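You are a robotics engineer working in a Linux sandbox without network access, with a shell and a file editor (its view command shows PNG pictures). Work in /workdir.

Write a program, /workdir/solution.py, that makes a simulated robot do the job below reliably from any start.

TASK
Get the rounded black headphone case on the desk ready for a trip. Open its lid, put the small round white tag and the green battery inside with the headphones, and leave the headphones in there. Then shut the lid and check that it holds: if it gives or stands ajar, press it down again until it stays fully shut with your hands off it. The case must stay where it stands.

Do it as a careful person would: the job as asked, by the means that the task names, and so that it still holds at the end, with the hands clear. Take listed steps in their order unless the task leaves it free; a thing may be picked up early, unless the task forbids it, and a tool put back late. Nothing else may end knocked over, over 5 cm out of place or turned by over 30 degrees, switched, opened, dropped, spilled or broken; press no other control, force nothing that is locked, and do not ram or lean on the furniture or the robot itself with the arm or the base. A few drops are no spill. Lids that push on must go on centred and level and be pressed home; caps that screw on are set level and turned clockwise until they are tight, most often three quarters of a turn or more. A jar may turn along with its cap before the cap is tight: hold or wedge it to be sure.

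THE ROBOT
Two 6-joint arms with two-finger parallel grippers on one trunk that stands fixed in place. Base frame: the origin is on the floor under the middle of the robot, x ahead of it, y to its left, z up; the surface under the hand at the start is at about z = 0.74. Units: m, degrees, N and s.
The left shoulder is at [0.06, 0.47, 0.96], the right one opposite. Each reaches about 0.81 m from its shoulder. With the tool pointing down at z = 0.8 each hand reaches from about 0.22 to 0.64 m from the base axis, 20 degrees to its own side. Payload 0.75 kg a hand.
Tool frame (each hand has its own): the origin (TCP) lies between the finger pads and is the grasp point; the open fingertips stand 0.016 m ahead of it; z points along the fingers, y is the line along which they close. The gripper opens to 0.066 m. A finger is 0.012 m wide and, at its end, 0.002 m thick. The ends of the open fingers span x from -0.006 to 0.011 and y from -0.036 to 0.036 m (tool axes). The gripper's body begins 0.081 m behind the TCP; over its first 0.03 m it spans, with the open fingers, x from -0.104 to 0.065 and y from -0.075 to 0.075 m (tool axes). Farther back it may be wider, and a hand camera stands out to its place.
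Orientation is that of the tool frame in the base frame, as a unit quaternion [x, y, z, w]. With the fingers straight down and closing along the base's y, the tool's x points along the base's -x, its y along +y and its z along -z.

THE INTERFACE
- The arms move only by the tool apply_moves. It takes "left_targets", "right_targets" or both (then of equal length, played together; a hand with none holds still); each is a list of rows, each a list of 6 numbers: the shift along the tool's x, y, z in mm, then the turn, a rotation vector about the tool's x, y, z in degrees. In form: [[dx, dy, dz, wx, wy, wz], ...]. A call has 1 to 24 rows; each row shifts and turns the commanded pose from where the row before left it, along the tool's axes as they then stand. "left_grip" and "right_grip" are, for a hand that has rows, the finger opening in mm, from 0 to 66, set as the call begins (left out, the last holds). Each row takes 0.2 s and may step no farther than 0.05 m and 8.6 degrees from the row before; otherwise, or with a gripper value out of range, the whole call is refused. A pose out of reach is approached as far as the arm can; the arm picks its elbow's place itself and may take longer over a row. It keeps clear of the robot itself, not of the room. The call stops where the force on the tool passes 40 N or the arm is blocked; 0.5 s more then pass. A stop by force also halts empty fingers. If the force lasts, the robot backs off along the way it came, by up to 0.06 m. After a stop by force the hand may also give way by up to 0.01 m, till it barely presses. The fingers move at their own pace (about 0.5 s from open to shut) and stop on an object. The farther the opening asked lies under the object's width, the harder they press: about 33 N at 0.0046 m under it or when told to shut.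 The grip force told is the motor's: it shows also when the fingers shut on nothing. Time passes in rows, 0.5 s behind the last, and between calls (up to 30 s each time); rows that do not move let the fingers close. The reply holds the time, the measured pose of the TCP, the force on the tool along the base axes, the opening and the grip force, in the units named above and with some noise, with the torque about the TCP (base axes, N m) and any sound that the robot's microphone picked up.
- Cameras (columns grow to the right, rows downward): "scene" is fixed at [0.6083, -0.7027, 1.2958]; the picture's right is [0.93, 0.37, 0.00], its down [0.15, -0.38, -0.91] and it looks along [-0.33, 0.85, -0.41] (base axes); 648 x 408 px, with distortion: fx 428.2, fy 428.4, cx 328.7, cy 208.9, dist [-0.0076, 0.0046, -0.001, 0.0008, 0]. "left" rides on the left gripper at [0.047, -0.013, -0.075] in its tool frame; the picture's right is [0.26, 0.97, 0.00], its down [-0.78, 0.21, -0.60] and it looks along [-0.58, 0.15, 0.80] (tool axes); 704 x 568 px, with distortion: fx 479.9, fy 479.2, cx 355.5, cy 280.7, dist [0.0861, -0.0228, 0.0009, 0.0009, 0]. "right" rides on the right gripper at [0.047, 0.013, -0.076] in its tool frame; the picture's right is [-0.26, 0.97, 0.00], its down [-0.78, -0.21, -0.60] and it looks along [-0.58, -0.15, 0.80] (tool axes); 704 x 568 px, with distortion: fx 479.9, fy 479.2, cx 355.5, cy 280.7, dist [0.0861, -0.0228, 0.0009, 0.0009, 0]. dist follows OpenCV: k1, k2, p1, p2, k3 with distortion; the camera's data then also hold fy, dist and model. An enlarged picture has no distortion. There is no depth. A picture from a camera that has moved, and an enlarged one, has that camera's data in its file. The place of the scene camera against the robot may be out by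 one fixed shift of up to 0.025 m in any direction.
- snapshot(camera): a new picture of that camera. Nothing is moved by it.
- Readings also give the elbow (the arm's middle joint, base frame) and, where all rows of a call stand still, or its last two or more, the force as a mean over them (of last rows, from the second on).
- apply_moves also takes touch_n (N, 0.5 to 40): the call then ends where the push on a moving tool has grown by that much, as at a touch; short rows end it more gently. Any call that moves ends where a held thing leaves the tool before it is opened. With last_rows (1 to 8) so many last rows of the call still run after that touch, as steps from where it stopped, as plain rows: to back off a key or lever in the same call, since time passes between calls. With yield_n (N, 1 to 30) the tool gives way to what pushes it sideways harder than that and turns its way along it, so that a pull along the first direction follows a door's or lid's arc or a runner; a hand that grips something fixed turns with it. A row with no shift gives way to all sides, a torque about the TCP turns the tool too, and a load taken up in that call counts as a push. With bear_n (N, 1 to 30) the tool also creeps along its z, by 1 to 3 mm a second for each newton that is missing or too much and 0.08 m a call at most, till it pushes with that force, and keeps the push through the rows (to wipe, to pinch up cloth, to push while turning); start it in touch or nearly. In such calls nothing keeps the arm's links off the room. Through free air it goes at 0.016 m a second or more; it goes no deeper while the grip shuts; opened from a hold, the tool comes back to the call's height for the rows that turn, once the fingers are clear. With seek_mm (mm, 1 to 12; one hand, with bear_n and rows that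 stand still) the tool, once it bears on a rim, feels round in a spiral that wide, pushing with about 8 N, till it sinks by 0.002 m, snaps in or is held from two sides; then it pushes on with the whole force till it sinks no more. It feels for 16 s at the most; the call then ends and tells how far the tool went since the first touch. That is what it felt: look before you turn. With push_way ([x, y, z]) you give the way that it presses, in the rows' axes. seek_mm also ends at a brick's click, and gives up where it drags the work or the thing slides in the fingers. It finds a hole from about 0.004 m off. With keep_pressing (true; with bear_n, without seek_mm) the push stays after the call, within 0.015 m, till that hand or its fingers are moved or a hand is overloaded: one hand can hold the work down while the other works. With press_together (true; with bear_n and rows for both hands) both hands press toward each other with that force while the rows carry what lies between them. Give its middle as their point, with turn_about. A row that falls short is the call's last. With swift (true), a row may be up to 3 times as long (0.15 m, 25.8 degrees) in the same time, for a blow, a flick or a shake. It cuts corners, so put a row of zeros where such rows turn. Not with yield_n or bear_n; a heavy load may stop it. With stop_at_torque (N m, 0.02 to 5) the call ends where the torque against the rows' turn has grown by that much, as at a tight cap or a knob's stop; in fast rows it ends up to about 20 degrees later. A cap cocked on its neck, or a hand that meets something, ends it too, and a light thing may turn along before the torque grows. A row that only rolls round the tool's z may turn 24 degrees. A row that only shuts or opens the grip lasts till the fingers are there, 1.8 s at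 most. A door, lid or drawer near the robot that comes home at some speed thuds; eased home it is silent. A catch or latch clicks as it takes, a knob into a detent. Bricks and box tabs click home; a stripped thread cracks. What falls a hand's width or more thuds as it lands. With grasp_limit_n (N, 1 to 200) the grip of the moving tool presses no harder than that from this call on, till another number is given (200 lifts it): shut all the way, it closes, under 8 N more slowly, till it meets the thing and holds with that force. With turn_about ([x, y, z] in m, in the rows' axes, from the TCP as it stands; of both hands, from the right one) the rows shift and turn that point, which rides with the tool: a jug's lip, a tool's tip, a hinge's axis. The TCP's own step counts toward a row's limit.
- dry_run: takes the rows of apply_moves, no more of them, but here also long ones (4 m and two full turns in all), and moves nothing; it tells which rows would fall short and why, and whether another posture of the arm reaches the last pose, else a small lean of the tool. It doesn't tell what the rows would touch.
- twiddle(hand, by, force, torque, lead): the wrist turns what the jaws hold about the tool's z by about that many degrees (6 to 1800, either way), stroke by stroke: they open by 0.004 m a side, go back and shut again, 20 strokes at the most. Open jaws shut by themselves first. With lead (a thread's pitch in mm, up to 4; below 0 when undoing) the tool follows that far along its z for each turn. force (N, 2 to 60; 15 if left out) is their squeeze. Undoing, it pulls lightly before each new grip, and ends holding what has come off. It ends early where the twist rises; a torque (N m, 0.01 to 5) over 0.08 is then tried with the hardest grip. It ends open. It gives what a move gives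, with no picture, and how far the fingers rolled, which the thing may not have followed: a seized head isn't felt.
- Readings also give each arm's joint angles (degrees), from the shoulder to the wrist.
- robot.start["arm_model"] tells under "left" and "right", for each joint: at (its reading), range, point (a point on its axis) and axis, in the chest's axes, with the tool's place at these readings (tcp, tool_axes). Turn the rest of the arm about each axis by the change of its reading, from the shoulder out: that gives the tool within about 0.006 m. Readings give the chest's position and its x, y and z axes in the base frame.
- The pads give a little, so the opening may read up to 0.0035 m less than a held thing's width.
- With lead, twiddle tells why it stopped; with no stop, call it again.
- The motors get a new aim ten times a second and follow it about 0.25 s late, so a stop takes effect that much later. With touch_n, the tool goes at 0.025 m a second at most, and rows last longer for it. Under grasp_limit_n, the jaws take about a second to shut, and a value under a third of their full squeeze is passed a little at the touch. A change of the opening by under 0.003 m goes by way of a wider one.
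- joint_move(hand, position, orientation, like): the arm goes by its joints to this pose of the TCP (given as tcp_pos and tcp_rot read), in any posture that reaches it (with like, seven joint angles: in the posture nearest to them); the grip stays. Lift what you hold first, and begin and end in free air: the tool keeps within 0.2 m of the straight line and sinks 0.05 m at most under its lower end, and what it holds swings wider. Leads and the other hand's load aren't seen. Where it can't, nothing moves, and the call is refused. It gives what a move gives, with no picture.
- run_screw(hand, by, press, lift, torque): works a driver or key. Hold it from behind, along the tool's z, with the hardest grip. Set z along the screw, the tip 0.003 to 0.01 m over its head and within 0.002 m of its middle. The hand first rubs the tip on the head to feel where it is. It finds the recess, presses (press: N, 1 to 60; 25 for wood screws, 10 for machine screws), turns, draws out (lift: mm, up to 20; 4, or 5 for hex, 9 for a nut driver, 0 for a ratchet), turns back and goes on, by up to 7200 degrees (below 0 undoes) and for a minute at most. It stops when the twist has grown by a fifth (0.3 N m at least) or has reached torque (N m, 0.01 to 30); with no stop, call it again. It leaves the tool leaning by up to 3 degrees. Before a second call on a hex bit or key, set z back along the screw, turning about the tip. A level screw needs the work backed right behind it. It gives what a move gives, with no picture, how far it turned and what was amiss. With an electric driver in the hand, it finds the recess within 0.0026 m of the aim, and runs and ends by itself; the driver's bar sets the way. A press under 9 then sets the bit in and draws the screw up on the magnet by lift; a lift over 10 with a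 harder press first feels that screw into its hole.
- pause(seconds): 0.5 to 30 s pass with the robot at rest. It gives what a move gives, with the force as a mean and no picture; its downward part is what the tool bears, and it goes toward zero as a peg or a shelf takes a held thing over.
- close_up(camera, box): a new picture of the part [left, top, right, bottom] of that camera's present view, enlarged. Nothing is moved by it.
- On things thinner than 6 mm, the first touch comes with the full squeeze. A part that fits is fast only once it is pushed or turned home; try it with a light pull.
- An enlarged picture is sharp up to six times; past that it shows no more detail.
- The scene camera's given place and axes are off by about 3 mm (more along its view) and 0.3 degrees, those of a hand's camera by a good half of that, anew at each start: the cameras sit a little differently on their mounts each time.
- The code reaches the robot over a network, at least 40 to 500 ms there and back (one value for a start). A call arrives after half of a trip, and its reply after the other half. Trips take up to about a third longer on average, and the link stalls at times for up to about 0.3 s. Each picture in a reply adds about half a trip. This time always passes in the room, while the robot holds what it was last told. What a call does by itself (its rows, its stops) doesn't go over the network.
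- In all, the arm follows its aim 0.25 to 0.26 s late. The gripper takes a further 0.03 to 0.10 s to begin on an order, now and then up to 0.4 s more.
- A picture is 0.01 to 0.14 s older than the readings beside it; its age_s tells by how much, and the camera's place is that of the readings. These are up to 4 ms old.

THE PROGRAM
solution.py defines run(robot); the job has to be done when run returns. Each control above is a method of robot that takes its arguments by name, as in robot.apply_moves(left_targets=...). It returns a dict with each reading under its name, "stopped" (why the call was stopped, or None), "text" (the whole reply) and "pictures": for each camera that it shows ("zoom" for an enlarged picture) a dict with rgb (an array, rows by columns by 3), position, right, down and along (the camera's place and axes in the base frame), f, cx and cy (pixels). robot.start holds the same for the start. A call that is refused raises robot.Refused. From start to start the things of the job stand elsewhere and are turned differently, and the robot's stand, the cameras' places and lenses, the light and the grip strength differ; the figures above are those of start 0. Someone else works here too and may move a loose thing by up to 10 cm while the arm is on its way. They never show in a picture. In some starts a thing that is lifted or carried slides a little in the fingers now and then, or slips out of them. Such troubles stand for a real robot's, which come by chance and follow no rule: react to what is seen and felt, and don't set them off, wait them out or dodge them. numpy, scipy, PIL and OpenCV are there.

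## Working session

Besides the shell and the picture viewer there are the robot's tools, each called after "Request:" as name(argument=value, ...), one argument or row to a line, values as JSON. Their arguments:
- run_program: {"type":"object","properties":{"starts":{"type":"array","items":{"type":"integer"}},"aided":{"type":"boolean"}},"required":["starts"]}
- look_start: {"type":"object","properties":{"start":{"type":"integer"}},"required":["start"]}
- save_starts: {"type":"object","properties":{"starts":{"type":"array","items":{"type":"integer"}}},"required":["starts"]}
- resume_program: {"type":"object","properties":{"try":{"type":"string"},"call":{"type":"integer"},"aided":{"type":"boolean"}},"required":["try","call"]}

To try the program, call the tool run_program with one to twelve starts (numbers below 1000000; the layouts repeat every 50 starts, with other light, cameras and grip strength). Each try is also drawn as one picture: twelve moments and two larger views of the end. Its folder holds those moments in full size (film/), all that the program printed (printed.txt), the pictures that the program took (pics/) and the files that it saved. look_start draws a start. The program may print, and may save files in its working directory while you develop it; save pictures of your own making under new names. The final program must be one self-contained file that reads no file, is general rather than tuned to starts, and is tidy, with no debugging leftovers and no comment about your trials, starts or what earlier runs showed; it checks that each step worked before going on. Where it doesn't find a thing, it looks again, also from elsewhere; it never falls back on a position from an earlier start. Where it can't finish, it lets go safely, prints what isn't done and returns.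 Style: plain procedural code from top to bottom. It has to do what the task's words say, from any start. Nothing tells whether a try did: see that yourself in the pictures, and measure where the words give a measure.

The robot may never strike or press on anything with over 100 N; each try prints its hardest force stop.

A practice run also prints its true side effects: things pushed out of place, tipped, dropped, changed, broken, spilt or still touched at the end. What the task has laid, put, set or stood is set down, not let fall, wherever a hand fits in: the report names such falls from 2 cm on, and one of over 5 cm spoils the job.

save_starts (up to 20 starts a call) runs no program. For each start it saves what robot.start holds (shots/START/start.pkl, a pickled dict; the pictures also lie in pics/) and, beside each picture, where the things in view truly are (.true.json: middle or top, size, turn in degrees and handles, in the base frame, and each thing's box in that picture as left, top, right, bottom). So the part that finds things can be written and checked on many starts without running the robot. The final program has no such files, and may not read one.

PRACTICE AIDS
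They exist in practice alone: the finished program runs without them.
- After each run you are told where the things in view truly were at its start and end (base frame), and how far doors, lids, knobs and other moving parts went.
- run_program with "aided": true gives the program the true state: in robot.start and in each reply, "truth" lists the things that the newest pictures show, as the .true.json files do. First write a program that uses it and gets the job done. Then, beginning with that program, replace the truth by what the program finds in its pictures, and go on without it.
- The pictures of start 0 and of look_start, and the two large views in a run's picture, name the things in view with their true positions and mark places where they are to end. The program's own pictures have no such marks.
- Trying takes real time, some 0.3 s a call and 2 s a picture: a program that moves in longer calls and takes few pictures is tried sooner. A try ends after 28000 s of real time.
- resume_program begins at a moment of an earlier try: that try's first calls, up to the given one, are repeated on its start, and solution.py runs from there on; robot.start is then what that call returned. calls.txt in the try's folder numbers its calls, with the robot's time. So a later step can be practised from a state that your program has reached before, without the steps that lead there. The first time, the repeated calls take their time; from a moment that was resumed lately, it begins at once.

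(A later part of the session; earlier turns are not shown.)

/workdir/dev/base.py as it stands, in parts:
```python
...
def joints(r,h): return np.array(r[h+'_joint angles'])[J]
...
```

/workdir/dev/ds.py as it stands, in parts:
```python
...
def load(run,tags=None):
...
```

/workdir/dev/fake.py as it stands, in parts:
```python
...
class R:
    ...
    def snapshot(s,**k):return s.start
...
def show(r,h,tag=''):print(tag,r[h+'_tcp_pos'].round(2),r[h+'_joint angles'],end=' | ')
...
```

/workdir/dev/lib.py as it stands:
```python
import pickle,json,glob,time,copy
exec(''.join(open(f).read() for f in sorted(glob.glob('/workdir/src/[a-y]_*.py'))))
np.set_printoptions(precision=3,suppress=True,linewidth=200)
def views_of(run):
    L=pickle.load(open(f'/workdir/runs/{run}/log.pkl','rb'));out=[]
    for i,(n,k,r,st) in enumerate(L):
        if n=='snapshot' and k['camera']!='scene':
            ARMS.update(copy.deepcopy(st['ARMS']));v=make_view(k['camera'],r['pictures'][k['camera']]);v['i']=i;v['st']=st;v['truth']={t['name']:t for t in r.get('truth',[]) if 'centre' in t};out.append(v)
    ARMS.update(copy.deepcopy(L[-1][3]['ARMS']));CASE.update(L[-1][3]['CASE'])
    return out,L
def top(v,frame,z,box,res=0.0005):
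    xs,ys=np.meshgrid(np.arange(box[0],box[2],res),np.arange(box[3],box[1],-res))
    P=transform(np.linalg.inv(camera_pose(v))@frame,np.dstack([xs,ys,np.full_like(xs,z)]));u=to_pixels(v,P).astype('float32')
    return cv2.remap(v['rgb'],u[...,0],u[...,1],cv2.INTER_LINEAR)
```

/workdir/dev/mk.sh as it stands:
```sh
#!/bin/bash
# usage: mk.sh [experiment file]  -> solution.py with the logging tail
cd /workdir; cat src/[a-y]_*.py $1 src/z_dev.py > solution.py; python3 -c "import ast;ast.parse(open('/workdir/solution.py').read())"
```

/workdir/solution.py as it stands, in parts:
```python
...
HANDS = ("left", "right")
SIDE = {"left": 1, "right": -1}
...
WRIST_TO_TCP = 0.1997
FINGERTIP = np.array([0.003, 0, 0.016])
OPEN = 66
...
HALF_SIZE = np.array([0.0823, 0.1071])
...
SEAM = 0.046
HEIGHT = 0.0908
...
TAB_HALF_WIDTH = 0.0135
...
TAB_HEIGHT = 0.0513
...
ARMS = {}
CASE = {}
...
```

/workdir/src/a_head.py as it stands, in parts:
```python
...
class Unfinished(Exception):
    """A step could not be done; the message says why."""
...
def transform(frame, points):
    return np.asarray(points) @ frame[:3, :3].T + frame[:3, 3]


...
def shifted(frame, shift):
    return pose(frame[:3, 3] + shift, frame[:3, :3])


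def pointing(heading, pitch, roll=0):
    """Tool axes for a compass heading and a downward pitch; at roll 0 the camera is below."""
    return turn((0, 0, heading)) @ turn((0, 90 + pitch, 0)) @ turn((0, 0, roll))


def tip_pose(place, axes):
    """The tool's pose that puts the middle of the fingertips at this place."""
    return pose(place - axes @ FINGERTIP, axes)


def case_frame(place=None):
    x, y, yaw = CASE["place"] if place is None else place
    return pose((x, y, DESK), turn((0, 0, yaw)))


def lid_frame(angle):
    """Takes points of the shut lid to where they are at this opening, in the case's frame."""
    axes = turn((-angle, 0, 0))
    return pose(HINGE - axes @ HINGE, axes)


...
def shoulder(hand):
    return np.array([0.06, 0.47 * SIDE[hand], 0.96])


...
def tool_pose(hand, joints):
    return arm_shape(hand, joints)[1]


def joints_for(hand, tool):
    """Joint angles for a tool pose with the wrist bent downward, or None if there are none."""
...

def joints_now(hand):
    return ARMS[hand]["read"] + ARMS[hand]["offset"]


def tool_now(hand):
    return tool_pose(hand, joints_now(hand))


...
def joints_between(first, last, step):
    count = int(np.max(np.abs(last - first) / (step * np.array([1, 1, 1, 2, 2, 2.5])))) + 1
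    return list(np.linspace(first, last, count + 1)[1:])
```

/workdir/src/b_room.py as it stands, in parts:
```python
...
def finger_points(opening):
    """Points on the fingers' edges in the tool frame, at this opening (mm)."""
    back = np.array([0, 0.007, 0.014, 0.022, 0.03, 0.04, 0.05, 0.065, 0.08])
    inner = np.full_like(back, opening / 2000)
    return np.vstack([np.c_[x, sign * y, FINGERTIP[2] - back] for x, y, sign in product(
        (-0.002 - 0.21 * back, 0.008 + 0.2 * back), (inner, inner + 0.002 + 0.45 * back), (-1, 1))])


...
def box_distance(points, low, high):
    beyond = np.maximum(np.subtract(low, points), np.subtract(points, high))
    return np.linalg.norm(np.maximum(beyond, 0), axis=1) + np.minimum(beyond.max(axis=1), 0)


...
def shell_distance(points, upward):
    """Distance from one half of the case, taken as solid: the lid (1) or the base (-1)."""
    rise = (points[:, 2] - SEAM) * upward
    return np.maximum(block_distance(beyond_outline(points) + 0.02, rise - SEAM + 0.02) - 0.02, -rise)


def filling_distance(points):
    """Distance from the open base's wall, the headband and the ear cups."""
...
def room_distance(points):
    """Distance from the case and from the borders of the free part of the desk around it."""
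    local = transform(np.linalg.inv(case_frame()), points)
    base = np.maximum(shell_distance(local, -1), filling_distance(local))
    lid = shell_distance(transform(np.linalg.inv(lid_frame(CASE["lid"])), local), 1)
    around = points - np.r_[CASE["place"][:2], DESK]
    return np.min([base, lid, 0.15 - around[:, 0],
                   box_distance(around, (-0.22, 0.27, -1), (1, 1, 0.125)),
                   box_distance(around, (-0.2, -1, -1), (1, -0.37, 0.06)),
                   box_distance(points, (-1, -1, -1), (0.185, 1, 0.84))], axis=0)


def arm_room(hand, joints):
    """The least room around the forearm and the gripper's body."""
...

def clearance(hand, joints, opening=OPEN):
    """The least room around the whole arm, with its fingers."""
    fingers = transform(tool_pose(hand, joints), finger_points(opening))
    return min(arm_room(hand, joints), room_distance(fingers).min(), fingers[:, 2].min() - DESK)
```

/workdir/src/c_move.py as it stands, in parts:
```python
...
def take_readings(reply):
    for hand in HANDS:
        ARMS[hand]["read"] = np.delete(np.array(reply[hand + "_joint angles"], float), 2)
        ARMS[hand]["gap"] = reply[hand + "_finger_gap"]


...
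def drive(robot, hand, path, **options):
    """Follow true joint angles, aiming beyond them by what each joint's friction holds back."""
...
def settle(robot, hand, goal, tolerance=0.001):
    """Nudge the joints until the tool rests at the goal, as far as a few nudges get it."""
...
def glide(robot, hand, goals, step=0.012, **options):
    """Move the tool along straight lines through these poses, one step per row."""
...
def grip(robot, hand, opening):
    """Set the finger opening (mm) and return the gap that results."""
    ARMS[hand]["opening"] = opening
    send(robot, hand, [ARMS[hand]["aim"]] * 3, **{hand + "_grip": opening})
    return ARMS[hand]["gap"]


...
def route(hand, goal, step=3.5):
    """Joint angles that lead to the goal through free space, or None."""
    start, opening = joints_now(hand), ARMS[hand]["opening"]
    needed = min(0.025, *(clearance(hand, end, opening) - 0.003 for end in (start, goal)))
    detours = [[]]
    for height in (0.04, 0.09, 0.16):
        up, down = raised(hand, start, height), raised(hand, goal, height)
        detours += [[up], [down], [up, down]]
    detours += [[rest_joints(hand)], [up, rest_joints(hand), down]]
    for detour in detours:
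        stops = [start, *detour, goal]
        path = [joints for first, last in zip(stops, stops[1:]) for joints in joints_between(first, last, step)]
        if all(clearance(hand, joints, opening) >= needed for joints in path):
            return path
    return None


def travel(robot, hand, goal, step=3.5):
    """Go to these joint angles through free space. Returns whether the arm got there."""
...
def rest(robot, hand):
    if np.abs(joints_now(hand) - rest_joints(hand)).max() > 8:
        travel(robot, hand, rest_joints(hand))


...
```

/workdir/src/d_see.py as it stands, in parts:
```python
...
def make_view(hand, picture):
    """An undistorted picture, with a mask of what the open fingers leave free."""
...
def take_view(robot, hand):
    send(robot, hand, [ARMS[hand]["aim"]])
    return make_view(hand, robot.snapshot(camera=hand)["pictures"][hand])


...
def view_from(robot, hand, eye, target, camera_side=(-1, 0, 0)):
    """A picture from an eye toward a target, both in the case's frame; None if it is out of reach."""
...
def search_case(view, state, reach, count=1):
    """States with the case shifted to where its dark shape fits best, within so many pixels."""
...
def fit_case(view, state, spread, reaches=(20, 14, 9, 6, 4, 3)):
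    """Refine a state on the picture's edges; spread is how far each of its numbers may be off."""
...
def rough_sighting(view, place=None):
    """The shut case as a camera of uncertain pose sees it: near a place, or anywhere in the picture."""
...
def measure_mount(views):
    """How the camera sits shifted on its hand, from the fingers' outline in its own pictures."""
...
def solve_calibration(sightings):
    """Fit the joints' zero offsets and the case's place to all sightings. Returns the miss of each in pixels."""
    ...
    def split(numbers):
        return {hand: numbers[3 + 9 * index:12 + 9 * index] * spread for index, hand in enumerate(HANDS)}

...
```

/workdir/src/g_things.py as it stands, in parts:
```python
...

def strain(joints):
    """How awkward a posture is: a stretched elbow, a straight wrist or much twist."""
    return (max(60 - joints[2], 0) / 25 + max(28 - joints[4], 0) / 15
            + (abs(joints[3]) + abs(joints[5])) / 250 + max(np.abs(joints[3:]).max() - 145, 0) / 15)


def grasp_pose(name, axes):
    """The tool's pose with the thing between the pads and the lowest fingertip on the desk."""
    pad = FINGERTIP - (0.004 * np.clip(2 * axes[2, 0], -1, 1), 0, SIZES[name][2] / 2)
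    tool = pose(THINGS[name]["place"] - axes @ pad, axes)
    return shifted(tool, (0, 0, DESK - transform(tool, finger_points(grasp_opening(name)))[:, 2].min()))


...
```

View /tmp/m.png

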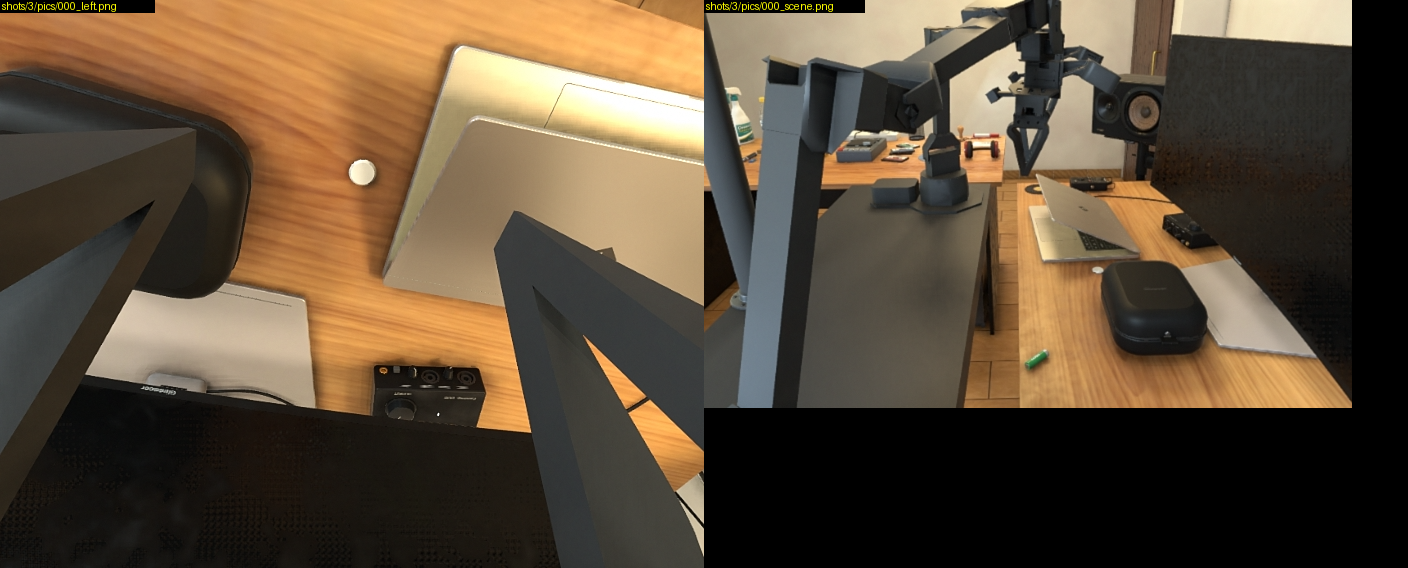

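```bash
cd /workdir; python3 - <<'E'
import re
p='src/b_room.py';s=open(p).read()
s=s.replace('''    return np.min([base, lid, 0.15 - around[:, 0],
                   box_distance(around, (-0.22, 0.27, -1), (1, 1, 0.125)),
                   box_distance(around, (-0.2, -1, -1), (1, -0.37, 0.06)),
                   box_distance(points, (-1, -1, -1), (0.185, 1, 0.84))], axis=0)
''','''    monitor = 0.15 - around[:, 0]
    laptop = np.maximum(box_distance(around, (-0.22, 0.27, -1), (1, 1, 0.125)),
                        np.minimum((around - (0.05, 0, 0.02)) @ (0.42, 0, 0.91), around[:, 2] - 0.05))
    mouse = box_distance(around, (-0.2, -1, -1), (1, -0.37, 0.06))
    stand = box_distance(points, (-1, -1, -1), (0.185, 1, 0.84))
    return np.min([base, lid, monitor, laptop, mouse, stand], axis=0)
''')
s=s.replace('''"""Distance from the case and from the borders of the free part of the desk around it."""''','''"""Distance from the case, from what stands around it on the desk and from the robot's stand."""''')
s=s.replace('''def clearance(hand, joints, opening=OPEN):
    """The least room around the whole arm, with its fingers."""
    fingers = transform(tool_pose(hand, joints), finger_points(opening))
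''','''def clearance(hand, joints):
    """The least room around the whole arm, with its fingers and what they hold."""
    arm = ARMS[hand]
    fingers = transform(tool_pose(hand, joints), np.vstack([finger_points(arm["opening"]), *arm["load"]]))
''')
open(p,'w').write(s)
p='src/c_move.py';s=open(p).read()
s=s.replace('''    start, opening = joints_now(hand), ARMS[hand]["opening"]
    needed = min(0.025, *(clearance(hand, end, opening) - 0.003 for end in (start, goal)))''','''    start = joints_now(hand)
    needed = min(0.025, *(clearance(hand, end) - 0.003 for end in (start, goal)))''')
s=s.replace("clearance(hand, joints, opening) >= needed","clearance(hand, joints) >= needed")
s=s.replace('''    ARMS[hand]["opening"] = opening
''','''    ARMS[hand].update(opening=opening, load=[])
''')
open(p,'w').write(s)
E
cat > src/e_steps.py <<'E'


# ---------------------------------------------------------------- finding the case

def find_case(robot):
    """Look for the shut case, first in the start pictures and then from other places."""
    views = [make_view(hand, robot.start["pictures"][hand]) for hand in HANDS]
    starts = {hand: joints_now(hand) for hand in HANDS}
    for hand, swing in (("right", -12), ("left", -12), ("right", -28), ("left", -28), (None, 0)):
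        best = max((rough_sighting(view) for view in views), key=lambda sighting: sighting["share"])
        if best["share"] > 0.6:
            CASE["place"] = best["state"][:3]
            return
        if hand:
            drive(robot, hand, joints_between(joints_now(hand), starts[hand] + (swing, 0, 0, 0, 0, 0), 3))
            views = [take_view(robot, hand)]
    raise Unfinished("the case was not found")


def calibrate(robot):
    """Look at the case from several postures of each arm and learn how their readings are off."""
    stations = np.array([[(-0.20, 0.10, 0.36), (0, 0, 0.05), (-1, 0, 0)],
                         [(-0.24, 0.08, 0.26), (0, 0, 0.05), (-1, 0, 0)],
                         [(-0.12, 0.22, 0.30), (0, 0.02, 0.05), (-0.5, 1, 0)],
                         [(-0.05, 0.13, 0.34), (0, 0, 0.05), (-0.3, -1, 0)],
                         [(-0.02, 0.16, 0.23), (0, 0.08, 0.05), (-0.2, -1, 0)]])
    for _ in range(3):
        sightings = []
        for hand in ("right", "left"):
            views = [view_from(robot, hand, *station * (1, SIDE[hand], 1)) for station in stations]
            views = [view for view in views if view]
            if views:
                ARMS[hand]["mount"] = measure_mount(views)
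            sightings += [rough_sighting(view, CASE["place"]) for view in views]
        clear = [sighting for sighting in sightings if sighting["share"] > 0.5]
        if all(sum(sighting["view"]["hand"] == hand for sighting in clear) >= 2 for hand in HANDS):
            if max(solve_calibration(clear)) < 1.2:
                return [sighting["view"] for sighting in sightings]
        if clear:
            CASE["place"] = clear[-1]["state"][:3]
    raise Unfinished("the case could not be measured")


def look_at_case(robot, hand, angles):
    """The case's x, y, yaw and lid angle, sought from each of these lid angles; None if it is not seen."""
    spread = np.array([0.015, 0.015, 4, 8, 0.0012, 0.0012, 0.0012, 0.25, 0.25, 0.25])
    for x, y, z in ((-0.24, 0.04, 0.33), (-0.16, 0.10, 0.38), (-0.26, 0.10, 0.26)):
        view = view_from(robot, hand, (x, y * SIDE[hand], z), (0, 0, 0.05))
        if view:
            states = [np.r_[CASE["place"], angle, np.zeros(6)] for angle in angles]
            states += [search_case(view, state, 160)[0] for state in states]
            best = max((fit_case(view, state, spread) for state in states), key=lambda sighting: sighting["count"])
            if best["share"] > 0.55:
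                return best["state"][:4]
    return None


def measure_case(robot, hands, angles):
    """Bring the case's place and its lid's angle up to date."""
    for tried, hand in product((angles, range(0, LID_STOP + 1, 23)), hands):
        state = look_at_case(robot, hand, tried)
        if state is not None:
            CASE.update(place=state[:3], lid=state[3])
            return
    raise Unfinished("the case is no longer to be seen")
E
cat > src/f_lid.py <<'E'


# ---------------------------------------------------------------- the lid

def arc(first, last):
    return np.linspace(first, last, int(abs(last - first) / 6) + 2)


def pinch_pose(angle, shift=(0, 0, 0)):
    """The tool's pose with a fingertip on each side of the tab."""
    on_tab = tip_pose(np.array([0, -0.1135, TAB_HEIGHT - 0.001]), pointing(90, 20))
    return case_frame() @ shifted(lid_frame(angle) @ on_tab, shift)


def finger_track(hand, spot, stations, directions):
    """Poses for shut fingers that follow a spot of the lid, in the first direction that the arm can keep.

    A station is a lid angle and how far the fingertips reach beyond the spot; a direction is a heading and a pitch.
    """
    for direction in directions:
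        axes = pointing(*direction)
        track = [case_frame() @ tip_pose(transform(lid_frame(angle), spot) + beyond * axes[:, 2], axes)
                 for angle, beyond in stations]
        postures = [joints_for(hand, tool) for tool in track]
        if all(joints is not None and strain(joints) < 2.5 for joints in postures):
            return track
    raise Unfinished(f"the {hand} hand cannot reach the lid")


def reach(robot, hand, tool, opening):
    """Bring a hand through free space to where it starts its work on the lid."""
    grip(robot, hand, opening)
    if not any(travel(robot, hand, joints_for(hand, tool)) for _ in range(2)):
        raise Unfinished(f"the {hand} hand found no way to the lid")


def release_tab(robot):
    grip(robot, "right", OPEN)
    glide(robot, "right", [shifted(tool_now("right"), (0, -0.05, 0.01))])
    rest(robot, "right")


def lift_lid(robot):
    """Pinch the tab with the right hand and lift the lid out of its catch. Returns whether it holds it up."""
    reach(robot, "right", pinch_pose(0, (0, -0.06, 0.04)), 44)
    measure_case(robot, ["left"], [CASE["lid"]])
    angle = max(CASE["lid"], 0)
    glide(robot, "right", [pinch_pose(angle, (0, -0.04, 0.03)), pinch_pose(angle, (0, -0.02, 0))])
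    settle(robot, "right", pinch_pose(angle, (0, -0.02, 0)), 0.002)
    glide(robot, "right", [pinch_pose(angle)], step=0.004)
    settle(robot, "right", pinch_pose(angle))
    if abs(grip(robot, "right", 0) - 2 * TAB_HALF_WIDTH) < 0.005:
        glide(robot, "right", [pinch_pose(8, (0, -0.005, 0))], step=0.014)
        glide(robot, "right", [pinch_pose(angle) for angle in arc(14, 25)])
        settle(robot, "right", pinch_pose(25), 0.0015)
        state = look_at_case(robot, "left", [25])
        if state is not None and state[3] > 19:
            CASE.update(place=state[:3], lid=state[3])
            return True
        glide(robot, "right", [pinch_pose(angle) for angle in arc(19, 1)])
    release_tab(robot)
    return False


def swing_lid_open(robot):
    """Put the left fingers under the raised lid and tip it over to its stop."""
    stations = [(CASE["lid"], -0.035), *product(arc(CASE["lid"], 107), [0.03]), (107, -0.035)]
    track = finger_track("left", (-HALF_SIZE[0], -0.04, SEAM - 0.033), stations,
                         product((-22, -28, -34, -40, -46), (24, 30)))
    reach(robot, "left", track[0], 0)
    settle(robot, "left", track[0], 0.003)
    glide(robot, "left", track[1:2])
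    if ARMS["right"]["opening"] == 0:
        release_tab(robot)
    glide(robot, "left", track[2:])
    CASE["lid"] = LID_STOP
    grip(robot, "left", OPEN)


def open_lid(robot):
    for _ in range(4):
        if CASE["lid"] > 19 or lift_lid(robot):
            swing_lid_open(robot)
        measure_case(robot, HANDS, [CASE["lid"]])
        if CASE["lid"] > LID_STOP - 8:
            return
    raise Unfinished("the lid could not be opened")


def lower_lid(robot):
    """Push the lid over with the left fingers and let it down on the right ones."""
    behind = CASE["lid"] + 7
    pushing = finger_track("left", (-0.04, -0.075, HEIGHT + 0.008),
                           [(behind, -0.05), *product(arc(behind, 52), [0]), (58, -0.05)],
                           product((-40, -50, -30, -60), (45, 35, 55)))
    bearing = finger_track("right", (-0.01, -HALF_SIZE[1], SEAM - 0.014),
                           [*((angle, 0.01 + 0.018 * angle / 47) for angle in arc(47, 6)), (5, -0.04)],
                           product((65, 55, 45), (18, 24, 30)))
    reach(robot, "right", bearing[0], 0)
    reach(robot, "left", pushing[0], 0)
    glide(robot, "left", pushing[1:], step=0.009)
    CASE["lid"] = 47
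    grip(robot, "left", OPEN)
    rest(robot, "left")
    glide(robot, "right", bearing[1:-1])
    glide(robot, "right", bearing[-1:], step=0.005)
    CASE["lid"] = 0
    grip(robot, "right", OPEN)


def press_lid(robot, depth):
    """Press on the lid above its catch, aiming so deep under the shut lid's top."""
    def over_lid(height):
        return case_frame() @ tip_pose(np.array([0, -0.065, HEIGHT + height]), pointing(50, 60))

    reach(robot, "right", over_lid(0.05), 0)
    glide(robot, "right", [over_lid(0.02), over_lid(-depth)], step=0.005)
    glide(robot, "right", [over_lid(0.05)])
    grip(robot, "right", OPEN)
E
cat > src/h_run.py <<'E'


# ---------------------------------------------------------------- the job

def begin(robot):
    for hand in HANDS:
        ARMS[hand] = {"offset": np.zeros(6), "mount": np.zeros(3), "bias": np.zeros(6), "opening": OPEN, "load": []}
    take_readings(robot.start)
    for hand in HANDS:
        ARMS[hand]["aim"] = ARMS[hand]["read"]
    CASE["lid"] = 0
    THINGS.clear()
E
cat > src/z_dev.py <<'E'


import pickle as _pk, time as _time
np.set_printoptions(precision=3, suppress=True, linewidth=220)
_LOG = []
def _truth(r):
    return {t['name']: t for t in r.get('truth', []) if 'centre' in t}
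def tr(robot, tag='', c='scene'):
    T = _truth(robot.snapshot(camera=c)); l = T.get('headphone case lid', {}); k = T.get('headphone case', {})
    print('  ', tag, 'lid', l.get('now'), 'case', k.get('centre'), k.get('yaw'), k.get('tilt'))
    return T
class _Spy:
    def __init__(s, robot): s.r = robot; s.start = robot.start; s.Refused = robot.Refused; _LOG.append(('start', {}, robot.start, None))
    def __getattr__(s, name):
        def call(**k):
            import copy, traceback
            r = getattr(s.r, name)(**k)
            _LOG.append((name, k, r, copy.deepcopy(dict(ARMS=ARMS, CASE=CASE, THINGS=THINGS, stack=[f.name for f in traceback.extract_stack()[-9:-1]]))))
            heard = [l for l in r['text'].split('\n') if 'heard' in l]
            if r['stopped'] or heard: print('  [call', len(_LOG) - 1, *_LOG[-1][3]['stack'][-5:-2], (r['stopped'] or '')[:90], *heard, ']')
            return r
        return call
def _watch(name, show):
    f = globals()[name]
    def g(*a, **k):
        r = f(*a, **k); t = show(a, r)
        if t is not None: print(f'#{len(_LOG) - 1}', name, t)
        return r
    globals()[name] = g
_watch('solve_calibration', lambda a, r: f'{np.round(r, 1)} {(CASE["place"] * [1e3, 1e3, 1]).round(1)}')
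_watch('look_at_case', lambda a, r: None if r is not None and False else f'{a[1][0]} {None if r is None else (r * [1e3, 1e3, 1, 1]).round(1)}')
_watch('travel', lambda a, r: None if r else 'FAILED')
_run = run
def run(robot):
    try: _run(_Spy(robot))
    finally: _pk.dump(_LOG, open('log.pkl', 'wb'))
E
cat > dev/x4.py <<'E'

def run(robot):
    begin(robot); find_case(robot); calibrate(robot)
    open_lid(robot); tr(robot, 'open')
    lower_lid(robot); tr(robot, 'lowered')
    measure_case(robot, HANDS, [0]); measure_case(robot, ['right'], [0])
    for d in (0.004, 0.012):
        press_lid(robot, d); tr(robot, 'pressed')
        measure_case(robot, HANDS, [0]); measure_case(robot, ['right'], [0])
E
cat > dev/fk.py <<'E'
E
cat dev/fake.py | head -30; dev/mk.sh dev/x4.py
cat > dev/t8.py <<'E'
from lib import *
for hand in HANDS: ARMS[hand]={"opening":0,"load":[]}
import itertools
def first(hand,spot,st,dirs):
    for d in dirs:
        try: finger_track(hand,spot,st,[d]); return d
        except Unfinished: pass
for pl in [(x,y,0) for x in (.495,.51,.56,.58) for y in (-.095,-.03,.035)]:
    CASE.update(place=np.array(pl),lid=25)
    a=first('left',(-HALF_SIZE[0], -0.04, SEAM - 0.033),[(25, -0.035), *product(arc(25, 107), [0.03]), (107, -0.035)],product((-22, -28, -34, -40, -46), (24, 30)))
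    b=first("left", (-0.04, -0.075, HEIGHT + 0.008),[(122, -0.05), *product(arc(122, 52), [0]), (58, -0.05)],product((-40, -50, -30, -60), (45, 35, 55)))
    c=first("right", (-0.01, -HALF_SIZE[1], SEAM - 0.014),[*((angle, 0.01 + 0.018 * angle / 47) for angle in arc(47, 6)), (5, -0.04)],product((65, 55, 45), (18, 24, 30)))
    f=lambda T:None if joints_for('right',T) is None else round(strain(joints_for('right',T)),1)
    print(pl,a,b,c,[f(T) for T in (pinch_pose(0,(0,-.06,.04)),pinch_pose(0,(0,-.02,0)),pinch_pose(0),pinch_pose(25),pinch_pose(25,(0,-.05,.01)),case_frame() @ tip_pose(np.array([0, -0.065, HEIGHT + .05]), pointing(50, 60)))])
E
cd dev; python3 t8.py
```

```text
import sys,pickle,json,numpy as np
exec(open('/workdir/solution.py').read())
class R:
    def __init__(s,n):
        s.start=pickle.load(open(f'/workdir/shots/{n}/start.pkl','rb'));s.start['truth']=sum([json.load(open(f'/workdir/shots/{n}/pics/000_{c}.true.json'))['things'] for c in('scene','left','right')],[])
        s.p={h:pose(s.start,h) for h in('left','right')};s.q={h:joints(s.start,h) for h in s.p}
    def apply_moves(s,**k):
        r=dict(s.start)
        for h in s.p:
            p,Q=s.p[h]
            for w in k.get(h+'_targets',[]):
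                p=p+Q@w[:3]/1000;Q=Q@rodr(np.radians(w[3:]));s.q[h],e=ik(h,p,Q,s.q[h])
                if e>2e-3:print('short',h,e)
            s.p[h]=p,Q;r[h+'_tcp_pos']=p;r[h+'_tcp_rot']=Rot.from_matrix(Q).as_quat();r[h+'_joint angles']=np.insert(s.q[h],2,0).round().tolist()
        return r
    def snapshot(s,**k):return s.start
    close_up=snapshot
def save():pass
def show(r,h,tag=''):print(tag,r[h+'_tcp_pos'].round(2),r[h+'_joint angles'],end=' | ')
for n in map(int,sys.argv[1:]): print('\nstart',n);run(R(n))
(0.495, -0.095, 0) (-28, 24) (-40, 55) (65, 18) [np.float64(0.9), np.float64(0.9), np.float64(0.9), np.float64(0.6), np.float64(0.6), np.float64(0.2)]
(0.495, -0.03, 0) (-22, 24) (-40, 45) (65, 18) [np.float64(0.9), np.float64(0.9), np.float64(0.9), np.float64(0.6), np.float64(0.6), np.float64(0.1)]
(0.495, 0.035, 0) (-22, 24) (-40, 45) (65, 18) [np.float64(0.9), np.float64(0.9), np.float64(0.9), np.float64(0.5), np.float64(0.6), np.float64(0.0)]
(0.51, -0.095, 0) (-28, 24) (-40, 45) (65, 18) [np.float64(0.9), np.float64(0.9), np.float64(0.9), np.float64(0.6), np.float64(0.6), np.float64(0.2)]
(0.51, -0.03, 0) (-22, 24) (-40, 45) (65, 18) [np.float64(0.9), np.float64(0.9), np.float64(0.9), np.float64(0.6), np.float64(0.6), np.float64(0.1)]
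(0.51, 0.035, 0) (-22, 24) (-40, 45) (65, 18) [np.float64(0.9), np.float64(0.9), np.float64(0.9), np.float64(0.5), np.float64(0.6), np.float64(0.1)]
(0.56, -0.095, 0) None (-40, 45) (65, 18) [np.float64(0.8), np.float64(0.8), np.float64(0.8), np.float64(0.6), np.float64(0.6), np.float64(0.2)]
(0.56, -0.03, 0) (-22, 24) (-40, 45) (65, 18) [np.float64(0.8), np.float64(0.8), np.float64(0.8), np.float64(0.5), np.float64(0.6), np.float64(0.1)]
(0.56, 0.035, 0) (-22, 24) (-40, 45) (65, 18) [np.float64(0.8), np.float64(0.8), np.float64(0.8), np.float64(0.9), np.float64(0.5), np.float64(0.5)]
(0.58, -0.095, 0) None (-40, 45) (65, 18) [np.float64(0.8), np.float64(0.8), np.float64(0.8), np.float64(0.6), np.float64(0.6), np.float64(0.2)]
(0.58, -0.03, 0) (-22, 24) (-40, 45) (65, 18) [np.float64(0.8), np.float64(0.8), np.float64(0.8), np.float64(0.7), np.float64(0.6), np.float64(0.1)]
(0.58, 0.035, 0) (-22, 24) (-40, 45) (65, 18) [np.float64(0.8), np.float64(0.9), np.float64(1.0), np.float64(1.3), np.float64(0.9), np.float64(0.9)]
```

```bash
cd /workdir; python3 - <<'E'
p='src/f_lid.py';s=open(p).read()
old=s[s.index('def finger_track'):s.index('def reach(')]
new='''def finger_track(hand, spot, stations, directions):
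    """Poses for shut fingers that follow a spot of the lid, in an early direction that suits the arm.

    A station is a lid angle and how far the fingertips reach beyond the spot; a direction is a heading and a pitch.
    """
    options = []
    for rank, direction in enumerate(directions):
        axes = pointing(*direction)
        track = [case_frame() @ tip_pose(transform(lid_frame(angle), spot) + beyond * axes[:, 2], axes)
                 for angle, beyond in stations]
        postures = [joints_for(hand, tool) for tool in track]
        if all(joints is not None for joints in postures):
            options.append((max(map(strain, postures)) + 0.15 * rank, track))
    if not options:
        raise Unfinished(f"the {hand} hand cannot reach the lid")
    return min(options, key=lambda option: option[0])[1]


'''
s=s.replace(old,new).replace('SEAM - 0.033','SEAM - 0.036').replace('107','108').replace('(24, 30))','(24, 30, 36))')
open(p,'w').write(s)
p='dev/t8.py';s=open(p).read()
s=s.replace('''    for d in dirs:
        try: finger_track(hand,spot,st,[d]); return d
        except Unfinished: pass''','''    T=finger_track(hand,spot,st,dirs);z=T[0][:3,2];Q=np.array([joints_for(hand,t) for t in T])
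    return round(np.degrees(np.arctan2(z[1],z[0]))),round(np.degrees(-np.arcsin(z[2]))),round(float(max(map(strain,Q))),1),int(np.abs(np.diff(Q,axis=0)).max()),int(Q[:,4].min())''').replace('0.033','0.036').replace('(24, 30))','(24, 30, 36))').replace("round(strain(joints_for('right',T)),1)","round(float(strain(joints_for('right',T))),1)")
open(p,'w').write(s)
E
cd dev; python3 t8.py; ./mk.sh dev/x4.py
```

```text
(0.495, -0.095, 0) (-28, 24, 1.1, 20, 31) (-40, 55, 0.5, 11, 25) (65, 30, 1.4, 7, 32) [0.9, 0.9, 0.9, 0.6, 0.6, 0.2]
(0.495, -0.03, 0) (-22, 24, 1.0, 14, 35) (-40, 55, 0.4, 10, 23) (65, 30, 1.4, 8, 26) [0.9, 0.9, 0.9, 0.6, 0.6, 0.1]
(0.495, 0.035, 0) (-22, 24, 1.1, 12, 34) (-40, 55, 0.4, 9, 25) (65, 30, 1.3, 10, 20) [0.9, 0.9, 0.9, 0.5, 0.6, 0.0]
(0.51, -0.095, 0) (-28, 24, 1.2, 21, 29) (-40, 55, 0.7, 12, 26) (65, 30, 1.2, 7, 33) [0.9, 0.9, 0.9, 0.6, 0.6, 0.2]
(0.51, -0.03, 0) (-22, 24, 1.0, 14, 33) (-40, 55, 0.4, 10, 25) (65, 30, 1.2, 9, 27) [0.9, 0.9, 0.9, 0.6, 0.6, 0.1]
(0.51, 0.035, 0) (-22, 24, 1.1, 12, 32) (-40, 55, 0.4, 9, 26) (65, 30, 1.1, 10, 22) [0.9, 0.9, 0.9, 0.5, 0.6, 0.1]Traceback (most recent call last):
  File "/workdir/dev/t8.py", line 9, in <module>
    a=first('left',(-HALF_SIZE[0], -0.04, SEAM - 0.036),[(25, -0.035), *product(arc(25, 107), [0.03]), (107, -0.035)],product((-22, -28, -34, -40, -46), (24, 30, 36)))
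  File "/workdir/dev/t8.py", line 5, in first
    T=finger_track(hand,spot,st,dirs);z=T[0][:3,2];Q=np.array([joints_for(hand,t) for t in T])
  File "<string>", line 722, in finger_track
lib.Unfinished: the left hand cannot reach the lid
```

```bash
cd /workdir/dev; cat > t9.py <<'E'
from lib import *
for pl in ((.56,-.08,0),(.575,-.095,0)):
  CASE.update(place=np.array(pl),lid=25)
  for sy in (-0.04,-0.02):
    for d in ((-34,24),(-40,24),(-46,24),(-40,14),(-46,14),(-52,14),(-52,24),(-46,30)):
        ax=pointing(*d);o=[]
        for a,b in ((25,-.035),(25,.03),(50,.03),(80,.03),(108,.03),(108,-.035)):
            T=case_frame() @ tip_pose(transform(lid_frame(a), (-HALF_SIZE[0], sy, SEAM - 0.036)) + b * ax[:, 2], ax)
            w=np.linalg.norm(T[:3,3]-WRIST_TO_TCP*T[:3,2]-shoulder('left'));q=joints_for('left',T)
            o.append(f"{w:.3f} {'-' if q is None else q[[3,4]].round().astype(int)}")
        print(pl[:2],sy,d,*o,sep=' | ')
E
python3 t9.py
```

```text
(0.56, -0.08) | -0.04 | (-34, 24) | 0.519 [-106   28] | 0.573 [-88  24] | 0.547 [-90  23] | 0.496 [-103   20] | 0.440 [-127   19] | 0.389 [-127   22]
(0.56, -0.08) | -0.04 | (-40, 24) | 0.509 [-121   23] | 0.567 [-98  18] | 0.540 [-100   16] | 0.491 [-117   14] | 0.436 [-150   15] | 0.383 [-149   17]
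(0.56, -0.08) | -0.04 | (-46, 24) | 0.502 [-141   18] | 0.562 [-113   11] | 0.536 [-116   10] | 0.488 - | 0.435 - | 0.381 -
(0.56, -0.08) | -0.04 | (-40, 14) | 0.500 [-141   35] | 0.561 [-131   26] | 0.531 [-135   25] | 0.479 [-147   26] | 0.423 [-163   30] | 0.362 -
(0.56, -0.08) | -0.04 | (-46, 14) | 0.492 [-156   33] | 0.556 [-149   22] | 0.526 [-153   22] | 0.475 - | 0.421 - | 0.360 -
(0.56, -0.08) | -0.04 | (-52, 14) | 0.489 - | 0.553 - | 0.524 - | 0.475 - | 0.423 [163  30] | 0.362 [162  35]
(0.56, -0.08) | -0.04 | (-52, 24) | 0.498 - | 0.560 - | 0.534 - | 0.488 - | 0.436 [148  15] | 0.383 [148  17]
(0.56, -0.08) | -0.04 | (-46, 30) | 0.512 [-110   11] | 0.569 [-62  11] | 0.545 - | 0.499 - | 0.447 - | 0.399 -
(0.56, -0.08) | -0.02 | (-34, 24) | 0.503 [-114   29] | 0.559 [-100   24] | 0.536 [-100   23] | 0.492 [-111   21] | 0.443 [-131   21] | 0.390 [-131   24]
(0.56, -0.08) | -0.02 | (-40, 24) | 0.494 [-130   24] | 0.552 [-113   18] | 0.530 [-113   17] | 0.487 [-127   16] | 0.439 [-152   17] | 0.384 [-152   20]
(0.56, -0.08) | -0.02 | (-46, 24) | 0.487 [-149   21] | 0.548 [-133   13] | 0.526 [-134   12] | 0.484 [-154   12] | 0.437 - | 0.382 -
(0.56, -0.08) | -0.02 | (-40, 14) | 0.486 [-146   38] | 0.547 [-139   28] | 0.521 [-141   27] | 0.476 [-151   28] | 0.426 - | 0.365 -
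(0.56, -0.08) | -0.02 | (-46, 14) | 0.479 [-160   36] | 0.542 [-156   26] | 0.517 [-158   25] | 0.472 - | 0.425 - | 0.362 -
(0.56, -0.08) | -0.02 | (-52, 14) | 0.475 - | 0.540 - | 0.515 - | 0.472 - | 0.426 - | 0.364 -
(0.56, -0.08) | -0.02 | (-52, 24) | 0.484 - | 0.546 [-167   10] | 0.524 - | 0.484 - | 0.439 [154  17] | 0.384 [154  19]
(0.56, -0.08) | -0.02 | (-46, 30) | 0.497 [-127   12] | 0.555 - | 0.534 - | 0.494 - | 0.448 - | 0.398 -
(0.575, -0.095) | -0.04 | (-34, 24) | 0.539 [-99  27] | 0.594 - | 0.567 [-79  23] | 0.517 [-94  19] | 0.461 [-121   17] | 0.409 [-123   20]
(0.575, -0.095) | -0.04 | (-40, 24) | 0.529 [-113   21] | 0.587 - | 0.561 [-83  16] | 0.512 [-104   13] | 0.457 [-144   13] | 0.404 [-146   15]
(0.575, -0.095) | -0.04 | (-46, 24) | 0.522 [-133   15] | 0.583 - | 0.557 - | 0.509 - | 0.456 - | 0.402 -
(0.575, -0.095) | -0.04 | (-40, 14) | 0.520 [-139   32] | 0.581 - | 0.551 [-128   22] | 0.500 [-144   23] | 0.444 [-162   27] | 0.383 [-162   32]
(0.575, -0.095) | -0.04 | (-46, 14) | 0.513 [-155   30] | 0.576 - | 0.547 [-148   18] | 0.496 [-164   20] | 0.442 - | 0.381 -
(0.575, -0.095) | -0.04 | (-52, 14) | 0.509 - | 0.574 - | 0.545 - | 0.496 - | 0.444 [161  27] | 0.383 [162  32]
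(0.575, -0.095) | -0.04 | (-52, 24) | 0.519 [-164   12] | 0.580 - | 0.555 - | 0.509 - | 0.457 [143  13] | 0.404 [145  15]
(0.575, -0.095) | -0.04 | (-46, 30) | 0.533 [-90  10] | 0.590 - | 0.566 [-38  13] | 0.520 - | 0.468 - | 0.419 -
(0.575, -0.095) | -0.02 | (-34, 24) | 0.524 [-108   27] | 0.579 - | 0.557 [-89  22] | 0.513 [-102   20] | 0.464 [-125   19] | 0.411 [-127   22]
(0.575, -0.095) | -0.02 | (-40, 24) | 0.514 [-124   22] | 0.573 - | 0.550 [-98  15] | 0.508 [-116   14] | 0.460 [-147   14] | 0.405 [-149   18]
(0.575, -0.095) | -0.02 | (-46, 24) | 0.508 [-144   18] | 0.569 - | 0.547 - | 0.505 - | 0.459 - | 0.403 -
(0.575, -0.095) | -0.02 | (-40, 14) | 0.506 [-144   35] | 0.567 - | 0.542 [-136   24] | 0.497 [-148   25] | 0.448 [-162   29] | 0.386 -
(0.575, -0.095) | -0.02 | (-46, 14) | 0.499 [-159   33] | 0.563 - | 0.538 [-155   21] | 0.494 - | 0.446 - | 0.384 -
(0.575, -0.095) | -0.02 | (-52, 14) | 0.496 - | 0.561 - | 0.536 - | 0.493 - | 0.447 [164  29] | 0.386 -
(0.575, -0.095) | -0.02 | (-52, 24) | 0.505 - | 0.567 - | 0.545 - | 0.505 - | 0.460 [149  14] | 0.405 [151  17]
(0.575, -0.095) | -0.02 | (-46, 30) | 0.518 [-112   10] | 0.576 [-54  11] | 0.555 - | 0.515 - | 0.469 - | 0.419 -
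```

```bash
cd /workdir/dev; cat > t9.py <<'E'
from lib import *
def dense():
    back=np.arange(0,0.08,0.002);inner=0*back
    return np.vstack([np.c_[x, sign * y, FINGERTIP[2] - back] for x, y, sign in product((-0.002 - 0.21 * back, 0.008 + 0.2 * back), (inner, inner + 0.002 + 0.45 * back), (-1, 1))])
def fingers_room(T,angle):
    P=transform(np.linalg.inv(case_frame())@T,dense())
    return [round(1000*shell_distance(transform(np.linalg.inv(lid_frame(angle)),P),1).min()), round(1000*np.maximum(shell_distance(P,-1),filling_distance(P)).min())]
for lid,sy,off,by in ((25,-.04,.036,.03),(25,-.025,.033,.026),(26,-.02,.033,.025),(27,-.015,.034,.025)):
  print(lid,sy,off,by)
  spot=(-HALF_SIZE[0], sy, SEAM - off)
  for pl in ((.51,.02,0),(.56,-.08,0),(.567,-.087,0),(.575,-.095,0)):
    CASE.update(place=np.array(pl),lid=25)
    try:T=finger_track('left',spot,[(lid, -0.035), *product(arc(lid, 108), [by]), (108, -0.035)],product((-22, -28, -34, -40), (24, 30, 18)))
    except Unfinished: print('  ',pl,None);continue
    z=T[0][:3,2];Q=np.array([joints_for('left',t) for t in T])
    print('  ',pl,round(np.degrees(np.arctan2(z[1],z[0]))),round(np.degrees(-np.arcsin(z[2]))),round(float(max(map(strain,Q))),1),Q[:,1].max().round(),fingers_room(T[1],lid),fingers_room(T[-2],108),round(arm_room('left',Q[1]),3))
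E
python3 t9.py; python3 -c "
import pickle;s=pickle.load(open('/workdir/shots/0/start.pkl','rb'));print([(j['at'],j['range']) for j in s['arm_model']['left']['joints']] if 'joints' in s['arm_model']['left'] else s['arm_model']['left'])"
```

```text
25 -0.04 0.036 0.03
   (0.51, 0.02, 0) -22 24 1.1 50.0 [3, 16] [9, 135] 0.025
   (0.56, -0.08, 0) -34 24 1.7 67.0 [-1, 16] [5, 135] 0.013
   (0.567, -0.087, 0) None
   (0.575, -0.095, 0) None
25 -0.025 0.033 0.026
   (0.51, 0.02, 0) -22 24 1.1 48.0 [3, 14] [8, 122] 0.031
   (0.56, -0.08, 0) -28 24 1.2 65.0 [1, 13] [7, 122] 0.025
   (0.567, -0.087, 0) -34 24 1.6 65.0 [-1, 13] [5, 122] 0.019
   (0.575, -0.095, 0) -40 24 2.6 66.0 [-3, 13] [3, 122] 0.012
26 -0.02 0.033 0.025
   (0.51, 0.02, 0) -22 24 1.1 47.0 [4, 14] [9, 117] 0.033
   (0.56, -0.08, 0) -22 24 1.2 66.0 [4, 14] [9, 117] 0.033
   (0.567, -0.087, 0) -28 24 1.2 66.0 [2, 14] [7, 117] 0.027
   (0.575, -0.095, 0) -34 24 1.6 67.0 [0, 14] [5, 117] 0.022
27 -0.015 0.034 0.025
   (0.51, 0.02, 0) -22 30 1.0 45.0 [2, 12] [10, 111] 0.032
   (0.56, -0.08, 0) -22 24 1.1 66.0 [4, 13] [9, 113] 0.034
   (0.567, -0.087, 0) -28 24 1.1 65.0 [2, 13] [7, 113] 0.028
   (0.575, -0.095, 0) -34 24 1.6 66.0 [0, 13] [6, 113] 0.023
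{'at': [60.11, 15.71, 0.0, 59.38, 0.08, 105.58, 60.03], 'range': [[-175.0, 175.0], [-104.0, 70.0], [0.0, 0.0], [2.0, 178.0], [-175.0, 175.0], [-105.0, 126.0], [-175.0, 175.0]], 'point': [[0.06, 0.47, -0.0481], [0.06, 0.47, 0.0], [0.06, 0.47, 0.0], [0.129, 0.3499, 0.2727], [0.2253, 0.1823, 0.3241], [0.2735, 0.0985, 0.3498], [0.2728, 0.0995, 0.2451]], 'axis': [[0.0, 0.0, -1.0], [0.867, 0.4983, 0.0], [0.0, 0.0, 0.0], [0.867, 0.4983, 0.0], [-0.4815, 0.8378, -0.2573], [0.8672, 0.498, -0.0013], [0.007, -0.0096, 0.9999]], 'slides': [False, False, False, False, False, False, False], 'tcp': [0.2722, 0.1004, 0.1501], 'tool_axes': [[-1.0, 0.001, 0.0062], [0.0011, 1.0, 0.0095], [-0.0062, 0.0096, -0.9999]]}
```

```bash
cd /workdir; python3 - <<'E'
p='src/f_lid.py';s=open(p).read()
s=s.replace('(-HALF_SIZE[0], -0.04, SEAM - 0.036)','(-HALF_SIZE[0], -0.02, SEAM - 0.035)').replace('108), [0.03]), (108','109), [0.025]), (109').replace('product((-22, -28, -34, -40, -46), (24, 30, 36))','product((-22, -28, -34, -40), (24, 30))')
s=s.replace('arc(14, 25)','arc(14, 26)').replace('pinch_pose(25)','pinch_pose(26)').replace('[25])','[26])').replace('> 19','> 21').replace('arc(19, 1)','arc(20, 1)')
open(p,'w').write(s)
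p='src/g_things.py';s=open(p).read()
old=s[s.index('def strain'):s.index('def grasp_pose')]
s=s.replace(old,'');open(p,'w').write(s)
p='src/a_head.py';s=open(p).read()
s=s.replace('def joints_now','''def strain(joints):
    """How awkward a posture is: a low shoulder, a stretched elbow, a straight wrist or much twist."""
    return (max(joints[1] - 62, 0) / 10 + max(60 - joints[2], 0) / 25 + max(28 - joints[4], 0) / 15
            + (abs(joints[3]) + abs(joints[5])) / 250 + max(np.abs(joints[3:]).max() - 145, 0) / 15)


def joints_now''');open(p,'w').write(s)
E
dev/mk.sh dev/x4.py
```

```text
(no output)
```

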